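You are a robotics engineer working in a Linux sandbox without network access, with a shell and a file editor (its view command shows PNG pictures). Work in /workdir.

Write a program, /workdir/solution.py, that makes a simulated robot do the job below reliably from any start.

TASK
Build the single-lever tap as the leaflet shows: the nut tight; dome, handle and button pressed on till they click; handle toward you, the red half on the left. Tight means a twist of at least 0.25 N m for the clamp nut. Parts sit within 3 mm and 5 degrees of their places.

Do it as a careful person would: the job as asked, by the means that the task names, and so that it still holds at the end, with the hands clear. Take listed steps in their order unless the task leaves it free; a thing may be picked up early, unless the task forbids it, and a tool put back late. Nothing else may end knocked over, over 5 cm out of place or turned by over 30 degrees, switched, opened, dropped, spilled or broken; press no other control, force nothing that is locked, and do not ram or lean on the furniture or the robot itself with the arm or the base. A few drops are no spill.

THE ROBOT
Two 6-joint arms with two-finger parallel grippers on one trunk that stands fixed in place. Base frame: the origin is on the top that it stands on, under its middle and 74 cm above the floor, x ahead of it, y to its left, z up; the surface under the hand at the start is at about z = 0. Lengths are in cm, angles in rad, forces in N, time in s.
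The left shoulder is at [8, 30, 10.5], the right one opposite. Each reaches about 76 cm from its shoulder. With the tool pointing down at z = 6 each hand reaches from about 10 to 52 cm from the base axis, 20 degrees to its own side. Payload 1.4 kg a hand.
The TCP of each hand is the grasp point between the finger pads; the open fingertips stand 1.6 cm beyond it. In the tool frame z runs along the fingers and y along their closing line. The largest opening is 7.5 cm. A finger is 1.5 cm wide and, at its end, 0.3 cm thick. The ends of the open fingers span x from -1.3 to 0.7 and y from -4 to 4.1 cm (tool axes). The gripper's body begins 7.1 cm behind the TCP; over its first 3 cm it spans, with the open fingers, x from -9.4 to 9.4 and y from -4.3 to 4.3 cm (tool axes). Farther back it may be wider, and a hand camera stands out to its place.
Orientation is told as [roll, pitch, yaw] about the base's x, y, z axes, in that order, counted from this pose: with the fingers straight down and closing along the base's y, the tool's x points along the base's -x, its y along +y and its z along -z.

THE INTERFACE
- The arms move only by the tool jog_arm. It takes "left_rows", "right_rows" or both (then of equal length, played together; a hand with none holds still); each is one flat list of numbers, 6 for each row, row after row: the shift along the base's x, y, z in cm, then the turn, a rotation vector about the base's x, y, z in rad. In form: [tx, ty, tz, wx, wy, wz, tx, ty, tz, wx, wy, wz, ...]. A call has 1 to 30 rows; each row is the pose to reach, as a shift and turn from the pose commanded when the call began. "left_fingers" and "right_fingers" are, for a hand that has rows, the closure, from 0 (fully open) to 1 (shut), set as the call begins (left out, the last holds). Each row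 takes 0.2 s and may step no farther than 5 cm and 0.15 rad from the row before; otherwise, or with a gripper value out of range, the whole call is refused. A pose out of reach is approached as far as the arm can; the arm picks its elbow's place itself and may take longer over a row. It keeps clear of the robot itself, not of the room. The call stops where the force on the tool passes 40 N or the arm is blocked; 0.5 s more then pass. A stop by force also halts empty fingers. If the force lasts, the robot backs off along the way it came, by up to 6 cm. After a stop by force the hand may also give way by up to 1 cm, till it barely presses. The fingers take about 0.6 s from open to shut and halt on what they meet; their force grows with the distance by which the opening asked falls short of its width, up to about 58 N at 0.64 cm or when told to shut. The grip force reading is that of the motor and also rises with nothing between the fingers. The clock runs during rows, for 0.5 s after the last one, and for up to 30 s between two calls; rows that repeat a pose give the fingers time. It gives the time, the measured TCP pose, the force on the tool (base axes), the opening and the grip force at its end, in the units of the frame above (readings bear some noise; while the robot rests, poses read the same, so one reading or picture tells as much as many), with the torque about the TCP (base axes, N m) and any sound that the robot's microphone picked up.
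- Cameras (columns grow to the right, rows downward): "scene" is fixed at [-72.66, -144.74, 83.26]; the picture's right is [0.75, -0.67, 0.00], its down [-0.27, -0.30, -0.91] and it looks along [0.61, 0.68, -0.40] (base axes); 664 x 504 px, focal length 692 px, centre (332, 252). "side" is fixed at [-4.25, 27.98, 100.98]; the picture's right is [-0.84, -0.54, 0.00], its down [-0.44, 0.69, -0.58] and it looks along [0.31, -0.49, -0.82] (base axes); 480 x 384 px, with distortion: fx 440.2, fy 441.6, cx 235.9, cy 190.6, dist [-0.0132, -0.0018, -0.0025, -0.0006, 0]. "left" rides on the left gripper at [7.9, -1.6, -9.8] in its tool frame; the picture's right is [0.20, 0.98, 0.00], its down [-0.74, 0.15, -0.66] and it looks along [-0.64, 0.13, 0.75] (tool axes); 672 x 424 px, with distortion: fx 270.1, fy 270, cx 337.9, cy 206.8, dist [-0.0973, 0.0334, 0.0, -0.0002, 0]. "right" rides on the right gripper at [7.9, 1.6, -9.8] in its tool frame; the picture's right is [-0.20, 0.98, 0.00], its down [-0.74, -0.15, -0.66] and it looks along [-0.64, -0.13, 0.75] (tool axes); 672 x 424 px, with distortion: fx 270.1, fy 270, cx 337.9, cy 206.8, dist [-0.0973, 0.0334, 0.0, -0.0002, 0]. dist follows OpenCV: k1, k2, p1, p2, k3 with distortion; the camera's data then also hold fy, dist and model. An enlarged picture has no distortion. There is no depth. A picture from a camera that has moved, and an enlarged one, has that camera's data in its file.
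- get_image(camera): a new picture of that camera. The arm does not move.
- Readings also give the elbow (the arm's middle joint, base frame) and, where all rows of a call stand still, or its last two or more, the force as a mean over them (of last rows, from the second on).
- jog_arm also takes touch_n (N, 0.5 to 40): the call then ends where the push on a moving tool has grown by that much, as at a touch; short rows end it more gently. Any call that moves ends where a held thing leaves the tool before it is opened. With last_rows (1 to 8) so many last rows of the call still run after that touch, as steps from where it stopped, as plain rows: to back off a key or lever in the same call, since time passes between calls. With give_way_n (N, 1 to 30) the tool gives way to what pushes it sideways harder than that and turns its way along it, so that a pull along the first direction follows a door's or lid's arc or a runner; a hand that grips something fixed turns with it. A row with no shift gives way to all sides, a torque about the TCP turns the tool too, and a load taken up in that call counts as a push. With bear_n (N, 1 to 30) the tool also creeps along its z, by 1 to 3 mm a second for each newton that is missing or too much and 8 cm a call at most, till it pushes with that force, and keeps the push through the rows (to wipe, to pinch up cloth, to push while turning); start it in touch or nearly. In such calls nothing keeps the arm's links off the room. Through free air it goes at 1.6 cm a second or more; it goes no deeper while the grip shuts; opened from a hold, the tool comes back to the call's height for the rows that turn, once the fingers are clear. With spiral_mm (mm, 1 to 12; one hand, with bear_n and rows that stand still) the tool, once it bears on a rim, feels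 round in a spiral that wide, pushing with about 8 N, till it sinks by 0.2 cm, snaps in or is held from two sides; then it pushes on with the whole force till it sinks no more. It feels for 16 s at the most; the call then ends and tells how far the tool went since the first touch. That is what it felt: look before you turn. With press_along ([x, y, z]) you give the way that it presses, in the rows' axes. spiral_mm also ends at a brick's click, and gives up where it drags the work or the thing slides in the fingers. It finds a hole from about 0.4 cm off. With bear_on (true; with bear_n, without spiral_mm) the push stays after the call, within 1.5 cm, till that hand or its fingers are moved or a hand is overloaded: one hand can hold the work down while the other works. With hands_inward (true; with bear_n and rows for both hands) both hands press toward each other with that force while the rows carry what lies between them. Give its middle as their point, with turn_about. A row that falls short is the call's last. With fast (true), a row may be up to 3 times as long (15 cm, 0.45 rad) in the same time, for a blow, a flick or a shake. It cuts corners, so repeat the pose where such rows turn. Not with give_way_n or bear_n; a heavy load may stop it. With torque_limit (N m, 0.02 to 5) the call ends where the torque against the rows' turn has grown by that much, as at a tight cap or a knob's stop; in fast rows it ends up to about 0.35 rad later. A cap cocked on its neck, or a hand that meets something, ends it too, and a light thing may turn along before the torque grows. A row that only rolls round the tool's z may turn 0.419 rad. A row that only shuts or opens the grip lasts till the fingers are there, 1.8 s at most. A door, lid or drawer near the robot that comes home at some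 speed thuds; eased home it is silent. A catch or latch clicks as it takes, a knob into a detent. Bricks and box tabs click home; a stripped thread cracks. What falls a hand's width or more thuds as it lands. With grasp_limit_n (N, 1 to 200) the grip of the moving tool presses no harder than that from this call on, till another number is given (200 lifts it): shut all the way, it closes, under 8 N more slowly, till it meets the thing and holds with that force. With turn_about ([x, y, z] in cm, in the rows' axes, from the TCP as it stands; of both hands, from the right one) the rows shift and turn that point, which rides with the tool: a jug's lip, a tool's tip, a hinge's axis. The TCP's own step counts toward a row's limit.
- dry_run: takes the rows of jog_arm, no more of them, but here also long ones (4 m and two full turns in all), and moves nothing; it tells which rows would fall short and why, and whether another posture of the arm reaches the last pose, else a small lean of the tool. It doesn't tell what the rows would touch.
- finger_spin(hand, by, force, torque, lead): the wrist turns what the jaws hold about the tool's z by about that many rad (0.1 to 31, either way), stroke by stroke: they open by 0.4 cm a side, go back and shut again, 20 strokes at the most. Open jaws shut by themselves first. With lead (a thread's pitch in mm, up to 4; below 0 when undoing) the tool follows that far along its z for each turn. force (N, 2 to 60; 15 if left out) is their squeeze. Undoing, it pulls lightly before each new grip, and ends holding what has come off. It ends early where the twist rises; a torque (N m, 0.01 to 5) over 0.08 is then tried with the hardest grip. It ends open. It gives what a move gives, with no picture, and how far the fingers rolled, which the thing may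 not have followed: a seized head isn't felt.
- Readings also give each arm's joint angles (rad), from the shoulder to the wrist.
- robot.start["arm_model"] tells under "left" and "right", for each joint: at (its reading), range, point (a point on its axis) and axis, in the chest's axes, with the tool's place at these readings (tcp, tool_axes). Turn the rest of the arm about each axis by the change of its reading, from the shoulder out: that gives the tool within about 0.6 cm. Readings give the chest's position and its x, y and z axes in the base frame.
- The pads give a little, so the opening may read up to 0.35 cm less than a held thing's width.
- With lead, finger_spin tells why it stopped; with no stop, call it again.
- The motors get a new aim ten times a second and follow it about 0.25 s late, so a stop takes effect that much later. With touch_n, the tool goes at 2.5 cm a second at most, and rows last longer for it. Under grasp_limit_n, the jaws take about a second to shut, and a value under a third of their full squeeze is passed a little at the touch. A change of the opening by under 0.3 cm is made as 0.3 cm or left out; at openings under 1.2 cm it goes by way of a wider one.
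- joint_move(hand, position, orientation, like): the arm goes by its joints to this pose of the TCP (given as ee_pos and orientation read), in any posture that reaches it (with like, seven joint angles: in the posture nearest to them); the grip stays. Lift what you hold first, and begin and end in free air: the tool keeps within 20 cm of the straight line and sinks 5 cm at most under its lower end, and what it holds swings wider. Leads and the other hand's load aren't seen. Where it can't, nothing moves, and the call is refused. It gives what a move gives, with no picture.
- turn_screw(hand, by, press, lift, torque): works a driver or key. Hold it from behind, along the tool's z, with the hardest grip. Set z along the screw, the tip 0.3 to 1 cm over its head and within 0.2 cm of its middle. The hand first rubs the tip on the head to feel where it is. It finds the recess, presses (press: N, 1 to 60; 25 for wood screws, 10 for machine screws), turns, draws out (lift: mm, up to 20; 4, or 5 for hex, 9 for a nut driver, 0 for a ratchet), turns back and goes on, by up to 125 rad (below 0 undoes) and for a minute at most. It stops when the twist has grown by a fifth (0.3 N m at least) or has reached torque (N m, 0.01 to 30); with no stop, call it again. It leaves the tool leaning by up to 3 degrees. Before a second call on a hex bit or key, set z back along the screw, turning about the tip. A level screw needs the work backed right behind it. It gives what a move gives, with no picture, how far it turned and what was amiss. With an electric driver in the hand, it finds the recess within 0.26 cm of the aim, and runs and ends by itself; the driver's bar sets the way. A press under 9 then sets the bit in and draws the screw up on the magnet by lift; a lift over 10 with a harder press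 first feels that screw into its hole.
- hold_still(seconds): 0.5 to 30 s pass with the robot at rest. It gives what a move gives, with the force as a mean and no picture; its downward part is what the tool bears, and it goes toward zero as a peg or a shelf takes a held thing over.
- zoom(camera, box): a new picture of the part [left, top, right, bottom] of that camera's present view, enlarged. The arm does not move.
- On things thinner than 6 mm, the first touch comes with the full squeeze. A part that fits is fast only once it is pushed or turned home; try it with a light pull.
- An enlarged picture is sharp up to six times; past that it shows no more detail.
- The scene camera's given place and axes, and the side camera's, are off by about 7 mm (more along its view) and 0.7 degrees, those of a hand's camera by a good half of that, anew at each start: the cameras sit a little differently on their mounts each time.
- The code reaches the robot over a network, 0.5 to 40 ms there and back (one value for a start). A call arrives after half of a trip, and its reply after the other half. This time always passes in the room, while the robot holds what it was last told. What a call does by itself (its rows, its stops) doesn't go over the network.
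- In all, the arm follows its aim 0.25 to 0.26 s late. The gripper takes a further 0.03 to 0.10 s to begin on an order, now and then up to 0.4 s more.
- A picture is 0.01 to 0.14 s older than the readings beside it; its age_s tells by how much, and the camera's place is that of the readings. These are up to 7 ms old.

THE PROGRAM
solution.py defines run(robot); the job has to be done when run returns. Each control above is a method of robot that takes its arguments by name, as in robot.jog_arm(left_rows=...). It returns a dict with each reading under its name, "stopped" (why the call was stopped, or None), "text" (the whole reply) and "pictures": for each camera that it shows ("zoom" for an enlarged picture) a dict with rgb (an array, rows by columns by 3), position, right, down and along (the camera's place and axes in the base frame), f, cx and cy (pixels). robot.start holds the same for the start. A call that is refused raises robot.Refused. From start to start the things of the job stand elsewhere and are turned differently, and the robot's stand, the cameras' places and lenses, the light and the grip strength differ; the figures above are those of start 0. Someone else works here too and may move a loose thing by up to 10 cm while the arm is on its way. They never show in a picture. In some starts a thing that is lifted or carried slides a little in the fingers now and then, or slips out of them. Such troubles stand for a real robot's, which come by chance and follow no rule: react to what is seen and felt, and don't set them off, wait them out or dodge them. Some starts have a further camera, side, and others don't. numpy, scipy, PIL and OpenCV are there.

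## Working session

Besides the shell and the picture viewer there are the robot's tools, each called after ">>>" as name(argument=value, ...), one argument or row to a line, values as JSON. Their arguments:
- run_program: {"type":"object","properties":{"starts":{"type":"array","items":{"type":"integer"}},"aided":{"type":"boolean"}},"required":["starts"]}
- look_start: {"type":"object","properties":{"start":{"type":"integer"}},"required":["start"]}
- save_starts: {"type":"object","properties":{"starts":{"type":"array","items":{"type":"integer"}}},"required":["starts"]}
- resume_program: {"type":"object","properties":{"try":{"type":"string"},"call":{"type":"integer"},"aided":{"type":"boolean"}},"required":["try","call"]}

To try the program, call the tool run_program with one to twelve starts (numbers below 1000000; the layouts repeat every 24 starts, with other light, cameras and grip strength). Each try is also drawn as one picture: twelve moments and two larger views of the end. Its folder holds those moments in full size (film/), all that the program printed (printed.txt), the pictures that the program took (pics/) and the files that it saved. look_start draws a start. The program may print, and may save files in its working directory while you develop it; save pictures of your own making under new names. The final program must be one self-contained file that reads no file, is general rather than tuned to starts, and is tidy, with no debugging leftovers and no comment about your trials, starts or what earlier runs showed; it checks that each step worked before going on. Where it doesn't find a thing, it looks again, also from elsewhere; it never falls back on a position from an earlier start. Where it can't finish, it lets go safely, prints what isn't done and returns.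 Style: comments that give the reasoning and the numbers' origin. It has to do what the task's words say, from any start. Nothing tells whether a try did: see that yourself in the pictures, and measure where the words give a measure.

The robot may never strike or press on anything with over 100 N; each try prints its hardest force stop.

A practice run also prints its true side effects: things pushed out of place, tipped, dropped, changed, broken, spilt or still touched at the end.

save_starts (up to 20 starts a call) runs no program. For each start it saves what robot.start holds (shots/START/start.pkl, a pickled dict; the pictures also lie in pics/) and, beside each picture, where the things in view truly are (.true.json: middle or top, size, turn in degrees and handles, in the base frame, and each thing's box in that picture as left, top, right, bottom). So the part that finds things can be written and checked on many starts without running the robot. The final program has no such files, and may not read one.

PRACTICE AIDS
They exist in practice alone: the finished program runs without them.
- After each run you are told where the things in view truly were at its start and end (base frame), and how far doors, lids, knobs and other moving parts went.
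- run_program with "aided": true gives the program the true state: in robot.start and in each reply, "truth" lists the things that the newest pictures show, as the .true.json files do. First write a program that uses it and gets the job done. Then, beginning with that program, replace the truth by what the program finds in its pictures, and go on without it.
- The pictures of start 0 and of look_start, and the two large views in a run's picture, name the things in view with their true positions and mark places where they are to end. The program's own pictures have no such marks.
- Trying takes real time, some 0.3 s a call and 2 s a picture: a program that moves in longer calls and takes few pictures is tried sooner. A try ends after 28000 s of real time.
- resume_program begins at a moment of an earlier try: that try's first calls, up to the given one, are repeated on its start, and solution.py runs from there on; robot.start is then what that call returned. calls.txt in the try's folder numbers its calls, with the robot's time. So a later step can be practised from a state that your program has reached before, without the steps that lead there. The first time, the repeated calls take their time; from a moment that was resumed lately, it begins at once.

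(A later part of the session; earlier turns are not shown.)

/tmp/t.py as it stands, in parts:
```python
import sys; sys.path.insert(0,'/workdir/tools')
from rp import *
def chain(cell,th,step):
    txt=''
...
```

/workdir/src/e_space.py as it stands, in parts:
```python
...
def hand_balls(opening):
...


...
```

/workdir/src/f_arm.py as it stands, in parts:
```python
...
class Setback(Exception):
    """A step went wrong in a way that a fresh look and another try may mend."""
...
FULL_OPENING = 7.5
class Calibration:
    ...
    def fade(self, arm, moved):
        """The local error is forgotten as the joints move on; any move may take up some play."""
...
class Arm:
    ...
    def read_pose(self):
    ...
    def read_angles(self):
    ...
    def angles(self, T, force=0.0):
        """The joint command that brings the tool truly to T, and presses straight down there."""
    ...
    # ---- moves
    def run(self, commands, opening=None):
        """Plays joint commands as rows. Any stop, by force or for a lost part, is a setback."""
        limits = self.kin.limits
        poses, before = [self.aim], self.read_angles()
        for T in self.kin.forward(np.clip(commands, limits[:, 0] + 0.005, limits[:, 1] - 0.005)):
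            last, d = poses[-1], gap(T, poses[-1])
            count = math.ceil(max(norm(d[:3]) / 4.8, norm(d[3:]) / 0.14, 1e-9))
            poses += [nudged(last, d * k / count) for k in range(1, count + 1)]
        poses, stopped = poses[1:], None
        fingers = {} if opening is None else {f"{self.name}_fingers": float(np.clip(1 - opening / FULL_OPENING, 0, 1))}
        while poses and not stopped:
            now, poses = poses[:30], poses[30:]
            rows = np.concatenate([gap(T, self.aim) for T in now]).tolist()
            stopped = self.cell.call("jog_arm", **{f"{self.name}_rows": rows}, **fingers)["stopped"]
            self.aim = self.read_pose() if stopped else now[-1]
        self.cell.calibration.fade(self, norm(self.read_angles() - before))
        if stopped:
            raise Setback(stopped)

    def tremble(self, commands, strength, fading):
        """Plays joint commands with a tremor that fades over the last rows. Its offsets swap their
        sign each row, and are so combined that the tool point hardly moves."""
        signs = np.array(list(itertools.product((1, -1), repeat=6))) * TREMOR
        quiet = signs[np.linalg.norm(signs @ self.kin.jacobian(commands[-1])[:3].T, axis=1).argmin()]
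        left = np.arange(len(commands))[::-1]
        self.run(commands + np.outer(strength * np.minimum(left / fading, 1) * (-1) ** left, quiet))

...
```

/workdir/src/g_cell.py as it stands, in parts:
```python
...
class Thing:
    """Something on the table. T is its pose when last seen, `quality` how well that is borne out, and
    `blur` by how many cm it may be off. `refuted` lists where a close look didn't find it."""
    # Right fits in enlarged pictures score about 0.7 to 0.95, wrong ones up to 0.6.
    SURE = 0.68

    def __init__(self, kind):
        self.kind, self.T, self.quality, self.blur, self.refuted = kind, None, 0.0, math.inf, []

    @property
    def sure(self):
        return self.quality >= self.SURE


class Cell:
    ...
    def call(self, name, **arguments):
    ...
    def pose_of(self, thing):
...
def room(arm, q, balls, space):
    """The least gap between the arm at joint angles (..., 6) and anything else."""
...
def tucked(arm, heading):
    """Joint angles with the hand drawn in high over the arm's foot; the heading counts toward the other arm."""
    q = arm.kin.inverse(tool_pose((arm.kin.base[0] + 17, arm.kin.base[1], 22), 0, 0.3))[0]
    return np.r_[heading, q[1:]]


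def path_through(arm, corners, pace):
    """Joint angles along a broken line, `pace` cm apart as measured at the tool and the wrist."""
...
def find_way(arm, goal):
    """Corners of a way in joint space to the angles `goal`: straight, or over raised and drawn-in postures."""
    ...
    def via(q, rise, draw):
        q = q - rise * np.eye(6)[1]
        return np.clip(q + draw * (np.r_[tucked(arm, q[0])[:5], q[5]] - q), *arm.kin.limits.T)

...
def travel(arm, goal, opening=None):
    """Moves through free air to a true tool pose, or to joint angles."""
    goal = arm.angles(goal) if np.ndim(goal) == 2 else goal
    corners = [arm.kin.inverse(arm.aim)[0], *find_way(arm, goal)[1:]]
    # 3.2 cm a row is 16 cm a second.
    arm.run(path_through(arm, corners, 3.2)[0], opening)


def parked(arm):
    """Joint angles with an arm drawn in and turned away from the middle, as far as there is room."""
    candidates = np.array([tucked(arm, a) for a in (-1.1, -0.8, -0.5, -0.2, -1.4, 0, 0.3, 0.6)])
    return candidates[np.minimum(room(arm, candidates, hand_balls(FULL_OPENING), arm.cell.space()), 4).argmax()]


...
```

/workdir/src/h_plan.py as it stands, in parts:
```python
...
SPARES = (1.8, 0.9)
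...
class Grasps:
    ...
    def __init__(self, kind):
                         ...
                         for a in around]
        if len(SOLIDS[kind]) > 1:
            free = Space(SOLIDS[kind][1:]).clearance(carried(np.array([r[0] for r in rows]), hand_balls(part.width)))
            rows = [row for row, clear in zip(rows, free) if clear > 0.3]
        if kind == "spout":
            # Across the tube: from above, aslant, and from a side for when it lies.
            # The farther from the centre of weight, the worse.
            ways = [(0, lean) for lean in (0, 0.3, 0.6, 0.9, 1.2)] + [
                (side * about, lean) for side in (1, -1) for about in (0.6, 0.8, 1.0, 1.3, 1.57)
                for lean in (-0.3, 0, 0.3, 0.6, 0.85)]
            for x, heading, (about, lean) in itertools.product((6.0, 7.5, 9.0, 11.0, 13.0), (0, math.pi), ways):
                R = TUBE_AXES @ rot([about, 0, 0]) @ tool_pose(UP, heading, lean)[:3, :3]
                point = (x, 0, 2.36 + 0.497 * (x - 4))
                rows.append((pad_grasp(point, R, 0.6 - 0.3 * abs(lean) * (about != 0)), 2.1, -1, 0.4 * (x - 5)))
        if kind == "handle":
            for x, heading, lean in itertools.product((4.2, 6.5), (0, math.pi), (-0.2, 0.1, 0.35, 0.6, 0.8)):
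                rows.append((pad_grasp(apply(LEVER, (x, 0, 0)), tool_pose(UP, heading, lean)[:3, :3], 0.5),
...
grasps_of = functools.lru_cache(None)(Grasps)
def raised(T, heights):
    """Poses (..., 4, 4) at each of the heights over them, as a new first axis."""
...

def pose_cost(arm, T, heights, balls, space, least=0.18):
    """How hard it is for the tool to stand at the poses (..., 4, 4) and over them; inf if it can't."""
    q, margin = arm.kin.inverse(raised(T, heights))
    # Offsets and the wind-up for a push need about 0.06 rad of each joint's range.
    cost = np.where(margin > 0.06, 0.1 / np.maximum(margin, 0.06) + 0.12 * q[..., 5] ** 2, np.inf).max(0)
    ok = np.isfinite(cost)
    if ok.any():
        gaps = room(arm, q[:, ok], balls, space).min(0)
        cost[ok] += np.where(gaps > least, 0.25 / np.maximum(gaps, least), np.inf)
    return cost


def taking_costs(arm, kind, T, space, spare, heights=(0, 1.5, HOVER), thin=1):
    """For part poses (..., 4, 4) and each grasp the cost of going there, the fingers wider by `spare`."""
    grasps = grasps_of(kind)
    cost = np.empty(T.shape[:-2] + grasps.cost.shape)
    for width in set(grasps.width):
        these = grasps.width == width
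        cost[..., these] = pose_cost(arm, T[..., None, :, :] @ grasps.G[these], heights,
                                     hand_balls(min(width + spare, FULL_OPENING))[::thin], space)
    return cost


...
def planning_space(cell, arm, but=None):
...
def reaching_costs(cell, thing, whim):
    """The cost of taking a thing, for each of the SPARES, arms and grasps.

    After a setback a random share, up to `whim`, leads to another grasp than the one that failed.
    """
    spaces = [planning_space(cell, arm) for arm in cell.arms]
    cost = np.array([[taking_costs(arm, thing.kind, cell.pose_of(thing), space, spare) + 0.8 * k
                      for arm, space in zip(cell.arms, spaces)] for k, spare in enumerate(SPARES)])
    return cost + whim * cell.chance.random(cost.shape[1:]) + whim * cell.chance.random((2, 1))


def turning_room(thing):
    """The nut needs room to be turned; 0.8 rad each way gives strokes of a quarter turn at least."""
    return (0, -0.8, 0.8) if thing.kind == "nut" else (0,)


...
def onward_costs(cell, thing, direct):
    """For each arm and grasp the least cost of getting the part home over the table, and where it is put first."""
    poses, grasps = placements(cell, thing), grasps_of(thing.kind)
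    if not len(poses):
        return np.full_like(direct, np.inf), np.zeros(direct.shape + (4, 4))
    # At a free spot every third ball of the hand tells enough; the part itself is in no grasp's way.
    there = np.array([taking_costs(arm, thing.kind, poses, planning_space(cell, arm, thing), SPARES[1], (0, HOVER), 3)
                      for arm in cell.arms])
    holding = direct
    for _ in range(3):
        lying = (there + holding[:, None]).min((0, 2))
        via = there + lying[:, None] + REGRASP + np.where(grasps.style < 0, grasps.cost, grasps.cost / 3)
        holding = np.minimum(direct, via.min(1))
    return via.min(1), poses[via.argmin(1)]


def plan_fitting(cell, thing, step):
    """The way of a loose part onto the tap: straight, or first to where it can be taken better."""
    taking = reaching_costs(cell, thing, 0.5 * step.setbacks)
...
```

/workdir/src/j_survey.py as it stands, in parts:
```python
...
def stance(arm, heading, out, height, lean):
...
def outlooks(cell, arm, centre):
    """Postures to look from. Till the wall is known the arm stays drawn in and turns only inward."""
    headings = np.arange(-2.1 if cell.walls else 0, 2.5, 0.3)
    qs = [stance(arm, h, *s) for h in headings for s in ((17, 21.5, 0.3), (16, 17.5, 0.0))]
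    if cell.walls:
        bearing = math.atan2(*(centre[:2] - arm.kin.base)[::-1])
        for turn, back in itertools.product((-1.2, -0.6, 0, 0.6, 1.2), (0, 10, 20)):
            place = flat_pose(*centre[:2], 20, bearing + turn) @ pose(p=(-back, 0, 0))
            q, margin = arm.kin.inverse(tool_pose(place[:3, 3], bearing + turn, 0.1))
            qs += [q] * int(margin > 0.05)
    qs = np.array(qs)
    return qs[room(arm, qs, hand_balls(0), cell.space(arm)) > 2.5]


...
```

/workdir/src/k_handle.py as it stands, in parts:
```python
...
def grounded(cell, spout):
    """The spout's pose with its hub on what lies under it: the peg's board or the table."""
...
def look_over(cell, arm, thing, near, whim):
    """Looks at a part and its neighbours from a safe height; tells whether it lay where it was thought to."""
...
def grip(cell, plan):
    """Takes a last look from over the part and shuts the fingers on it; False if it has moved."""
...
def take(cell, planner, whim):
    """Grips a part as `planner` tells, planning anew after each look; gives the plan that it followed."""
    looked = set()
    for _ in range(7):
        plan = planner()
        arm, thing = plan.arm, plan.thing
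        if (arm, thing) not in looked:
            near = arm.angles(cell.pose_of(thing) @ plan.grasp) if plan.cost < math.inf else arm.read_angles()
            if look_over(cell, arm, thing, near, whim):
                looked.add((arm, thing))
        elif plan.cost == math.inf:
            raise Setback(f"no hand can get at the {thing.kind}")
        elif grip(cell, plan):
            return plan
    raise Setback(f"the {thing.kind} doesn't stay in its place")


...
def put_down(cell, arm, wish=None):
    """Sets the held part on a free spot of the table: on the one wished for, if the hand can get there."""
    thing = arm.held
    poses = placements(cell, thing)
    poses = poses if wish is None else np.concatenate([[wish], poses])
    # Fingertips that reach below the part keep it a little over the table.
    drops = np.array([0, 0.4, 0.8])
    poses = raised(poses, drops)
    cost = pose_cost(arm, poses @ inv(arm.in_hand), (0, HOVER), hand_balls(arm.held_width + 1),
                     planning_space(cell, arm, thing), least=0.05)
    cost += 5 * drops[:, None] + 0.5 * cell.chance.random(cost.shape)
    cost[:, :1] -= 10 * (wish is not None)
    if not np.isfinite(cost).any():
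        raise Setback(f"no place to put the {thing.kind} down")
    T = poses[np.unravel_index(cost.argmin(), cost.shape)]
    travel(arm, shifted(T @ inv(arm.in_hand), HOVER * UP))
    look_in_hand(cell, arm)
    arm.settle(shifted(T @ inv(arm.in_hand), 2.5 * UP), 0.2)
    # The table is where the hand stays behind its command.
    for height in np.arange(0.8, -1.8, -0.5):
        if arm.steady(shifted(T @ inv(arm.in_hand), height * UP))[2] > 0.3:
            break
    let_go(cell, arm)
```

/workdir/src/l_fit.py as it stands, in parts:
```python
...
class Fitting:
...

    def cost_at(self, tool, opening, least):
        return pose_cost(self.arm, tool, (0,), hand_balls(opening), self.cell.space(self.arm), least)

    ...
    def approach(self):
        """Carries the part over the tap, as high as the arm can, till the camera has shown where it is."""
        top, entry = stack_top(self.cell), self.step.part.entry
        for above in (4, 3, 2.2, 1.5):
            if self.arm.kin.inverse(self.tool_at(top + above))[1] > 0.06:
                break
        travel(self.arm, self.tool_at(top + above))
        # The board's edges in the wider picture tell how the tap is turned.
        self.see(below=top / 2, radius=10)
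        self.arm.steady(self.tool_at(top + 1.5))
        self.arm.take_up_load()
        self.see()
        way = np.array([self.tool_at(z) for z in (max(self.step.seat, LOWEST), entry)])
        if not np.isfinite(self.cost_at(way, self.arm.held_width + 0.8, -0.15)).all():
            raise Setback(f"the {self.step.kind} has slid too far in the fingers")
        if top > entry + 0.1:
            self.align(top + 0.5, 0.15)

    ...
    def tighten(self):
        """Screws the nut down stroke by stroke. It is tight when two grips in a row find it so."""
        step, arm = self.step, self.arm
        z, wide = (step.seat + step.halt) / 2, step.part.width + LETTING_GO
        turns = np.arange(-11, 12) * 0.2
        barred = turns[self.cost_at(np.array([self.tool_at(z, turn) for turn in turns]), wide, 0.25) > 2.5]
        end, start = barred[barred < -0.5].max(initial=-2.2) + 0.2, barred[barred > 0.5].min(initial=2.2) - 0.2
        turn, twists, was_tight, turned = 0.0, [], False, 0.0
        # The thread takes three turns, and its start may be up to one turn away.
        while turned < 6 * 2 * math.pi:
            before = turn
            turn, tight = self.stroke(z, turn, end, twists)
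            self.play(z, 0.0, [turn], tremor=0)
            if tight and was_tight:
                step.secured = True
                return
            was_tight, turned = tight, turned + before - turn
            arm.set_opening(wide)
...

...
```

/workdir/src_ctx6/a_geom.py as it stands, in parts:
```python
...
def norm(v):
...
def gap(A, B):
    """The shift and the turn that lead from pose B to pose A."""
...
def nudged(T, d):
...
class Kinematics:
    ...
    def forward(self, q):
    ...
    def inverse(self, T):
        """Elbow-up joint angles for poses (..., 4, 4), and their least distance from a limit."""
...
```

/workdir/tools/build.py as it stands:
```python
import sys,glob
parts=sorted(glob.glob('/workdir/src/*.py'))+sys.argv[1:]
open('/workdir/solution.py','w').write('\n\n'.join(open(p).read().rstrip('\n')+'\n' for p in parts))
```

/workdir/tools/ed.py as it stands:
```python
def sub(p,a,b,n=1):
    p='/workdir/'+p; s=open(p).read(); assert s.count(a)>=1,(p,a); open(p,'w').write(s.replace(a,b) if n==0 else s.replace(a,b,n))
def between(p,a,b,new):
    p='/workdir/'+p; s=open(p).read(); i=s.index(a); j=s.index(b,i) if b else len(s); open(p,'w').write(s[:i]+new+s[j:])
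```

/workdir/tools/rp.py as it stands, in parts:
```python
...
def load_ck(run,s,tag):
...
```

```bash
cd /workdir; cat > /tmp/e5.py <<'EOF'
import sys; sys.path.insert(0,'/workdir/tools')
from ed import *
# shortfalls
between('src/f_arm.py','    def run(self, commands','    def tremble(','''    def run(self, commands, opening=None):
        """Plays joint commands as rows; tells whether it got through them, for a row that is out of
        reach ends a call. Any stop, by force or for a lost part, is a setback."""
        limits = self.kin.limits
        poses, before = [self.aim], self.read_angles()
        for T in self.kin.forward(np.clip(commands, limits[:, 0] + 0.005, limits[:, 1] - 0.005)):
            last, d = poses[-1], gap(T, poses[-1])
            count = math.ceil(max(norm(d[:3]) / 4.8, norm(d[3:]) / 0.14, 1e-9))
            poses += [nudged(last, d * k / count) for k in range(1, count + 1)]
        poses, through = poses[1:], True
        fingers = {} if opening is None else {f"{self.name}_fingers": float(np.clip(1 - opening / FULL_OPENING, 0, 1))}
        while poses and through:
            now, poses = poses[:30], poses[30:]
            rows = np.concatenate([gap(T, self.aim) for T in now]).tolist()
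            reply = self.cell.call("jog_arm", **{f"{self.name}_rows": rows}, **fingers)
            through = not reply["stopped"] and "out of reach" not in reply["text"]
            self.aim = now[-1] if through else self.read_pose()
        self.cell.calibration.fade(self, norm(self.read_angles() - before))
        if reply["stopped"]:
            raise Setback(reply["stopped"])
        return through

''')
between('src/g_cell.py','    corners = [arm.kin.inverse(arm.aim)[0], *find_way','def parked','''    for _ in range(3):
        corners = [arm.kin.inverse(arm.aim)[0], *find_way(arm, goal)[1:]]
        # 3.2 cm a row is 16 cm a second.
        if arm.run(path_through(arm, corners, 3.2)[0], opening) or np.abs(arm.read_angles() - goal).max() < 0.1:
            return
    raise Setback("the arm doesn't get to its place")


''')
sub('src/g_cell.py','''q[5]] - q), *arm.kin.limits.T)''','''q[5]] - q), *(arm.kin.limits + (0.06, -0.06)).T)''')
# failures
sub('src/g_cell.py','''`refuted` lists where a close look didn't find it."""''','''`refuted` lists where a close look didn't find it, and
    `failures` the plans to take it that came to nothing."""''')
sub('src/g_cell.py','''        self.kind, self.T, self.quality, self.blur, self.refuted = kind, None, 0.0, math.inf, []
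''','''        self.kind, self.T, self.quality, self.blur = kind, None, 0.0, math.inf
        self.refuted, self.failures = [], []
''')
between('src/h_plan.py','    After a setback a random share','def turning_room','''    An arm that has failed at it is shunned, most of all with a like grasp. After any other setback
    a random share, up to `whim`, leads to another way than before.
    """
    spaces = [planning_space(cell, arm) for arm in cell.arms]
    cost = np.array([[taking_costs(arm, thing.kind, cell.pose_of(thing), space, spare) + 0.8 * k
                      for arm, space in zip(cell.arms, spaces)] for k, spare in enumerate(SPARES)])
    for plan in thing.failures:
        unlike = np.linalg.norm((grasps_of(thing.kind).G - plan.grasp)[:, :3] * (1, 1, 1, 0.1), axis=(1, 2))
        cost[:, cell.arms.index(plan.arm)] += 1 + 2 * np.exp(-(unlike / 0.5) ** 2)
    return cost + whim * cell.chance.random(cost.shape[1:])


''')
between('src/k_handle.py','''        if (arm, thing) not in looked:''','''    raise Setback(f"the {thing.kind} doesn't stay''','''        # A plan counts as failed till it has got through.
        thing.failures.append(plan)
        if (arm, thing) not in looked:
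            near = arm.angles(cell.pose_of(thing) @ plan.grasp) if plan.cost < math.inf else arm.read_angles()
            if look_over(cell, arm, thing, near, whim):
                looked.add((arm, thing))
        elif plan.cost == math.inf:
            raise Setback(f"no hand can get at the {thing.kind}")
        elif grip(cell, plan):
            thing.failures.clear()
            return plan
        thing.failures.pop()
''')
# soft limit on gaps
between('src/h_plan.py','def pose_cost(','def taking_costs','''def pose_cost(arm, T, heights, balls, space):
    """How hard it is for the tool to stand at the poses (..., 4, 4) and over them; inf if it can't."""
    q, margin = arm.kin.inverse(raised(T, heights))
    # Offsets and the wind-up for a push need about 0.06 rad of each joint's range.
    cost = np.where(margin > 0.06, 0.1 / np.maximum(margin, 0.06) + 0.12 * q[..., 5] ** 2, np.inf).max(0)
    ok = np.isfinite(cost)
    if ok.any():
        # The balls hold about 0.2 cm of spare; to use that up is the last resort.
        gaps = room(arm, q[:, ok], balls, space).min(0)
        cost[ok] += np.where(gaps > -0.2, 0.25 / np.maximum(gaps, 0.18) + 25 * np.maximum(0.18 - gaps, 0), np.inf)
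    return cost


''')
sub('src/k_handle.py','''planning_space(cell, arm, thing), least=0.05)''','''planning_space(cell, arm, thing))''')
sub('src/l_fit.py','''    def cost_at(self, tool, opening, least):
        return pose_cost(self.arm, tool, (0,), hand_balls(opening), self.cell.space(self.arm), least)''','''    def cost_at(self, tool, opening):
        return pose_cost(self.arm, tool, (0,), hand_balls(opening), self.cell.space(self.arm))''')
sub('src/l_fit.py','self.arm.held_width + 0.8, -0.15)','self.arm.held_width + 0.8)')
sub('src/l_fit.py','wide, 0.25) > 2.5]','wide) > 2]')
sub('src/h_plan.py','''(side * about, lean) for side in (1, -1) for about in (0.6, 0.8, 1.0, 1.3, 1.57)''','''(side * about, lean) for side in (1, -1) for about in (0.6, 0.8, 1.0, 1.3, 1.57, 1.85, 2.15)''')
EOF
python /tmp/e5.py; python - <<'EOF'
import sys; sys.path.insert(0,'/workdir/tools')
from rp import *
cell=load_ck('023',0,'p3')['cell']; arm=cell.arms[0]
for s in ((17,22,.3),(17,21.5,.3),(16,17.5,0),(17,21.5,.4),(17,20.5,.3),(17,22,.42),(16,17,0.03),(16,16.5,0),(15,21.5,.35),(19,21.5,.35)):
    print(s,stance(arm,0,*s))
EOF
cat > /tmp/t4.py <<'EOF'
import sys; sys.path.insert(0,'/workdir/tools'); sys.path.insert(0,'/tmp')
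from rp import *
from t import chain
for s,xy in ((0,(43.3,22.12)),(8,(74.5,25.3))):
    cell=load_ck('023',s,'p3')['cell']; sp=cell.things[2]; sp.failures=[]; sp.T=grounded(cell,sp)
    t0=time.time(); print(chain(cell,sp,cell.steps[2]),time.time()-t0)
EOF
python /tmp/t4.py
```

```text
(17, 22, 0.3) [ 0.    -0.403  1.743  1.502  1.571 -0.   ]
(17, 21.5, 0.3) [ 0.    -0.412  1.769  1.484  1.571 -0.   ]
(16, 17.5, 0) [ 0.    -0.239  1.836  1.545  1.571 -0.   ]
(17, 21.5, 0.4) [ 0.    -0.5    1.83   1.411  1.571 -0.   ]
(17, 20.5, 0.3) [ 0.    -0.428  1.822  1.448  1.571 -0.   ]
(17, 22, 0.42) [ 0.    -0.509  1.817  1.414  1.571 -0.   ]
(16, 17, 0.03) [ 0.    -0.268  1.873  1.507  1.571 -0.   ]
(16, 16.5, 0) [ 0.    -0.246  1.881  1.506  1.571 -0.   ]
(15, 21.5, 0.35) [ 0.    -0.523  1.829  1.485  1.571 -0.   ]
(19, 21.5, 0.35) [ 0.    -0.387  1.764  1.415  1.571 -0.   ]
l5.8(0.86 at 6)>[32,-2,0.9]r0.9(0.24 at 0) 2.0947511196136475
l5.7(0.80 at 6)>[11,-12,0.9]l1.0(0.24 at 0) 1.1823549270629883
```

```bash
cd /workdir; python - <<'EOF'
import sys; sys.path.insert(0,'/workdir/tools')
from ed import *
sub('src/j_survey.py','((17, 21.5, 0.3), (16, 17.5, 0.0))','((17, 21.5, 0.33), (16, 16.8, 0.05))')
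sub('src/g_cell.py','arm.kin.base[1], 22), 0, 0.3))','arm.kin.base[1], 21.5), 0, 0.35))')
EOF
python tools/build.py exp/dev.py exp/full.py; python -c "
import solution" ; rm -f out.txt
```

```text
(no output)
```

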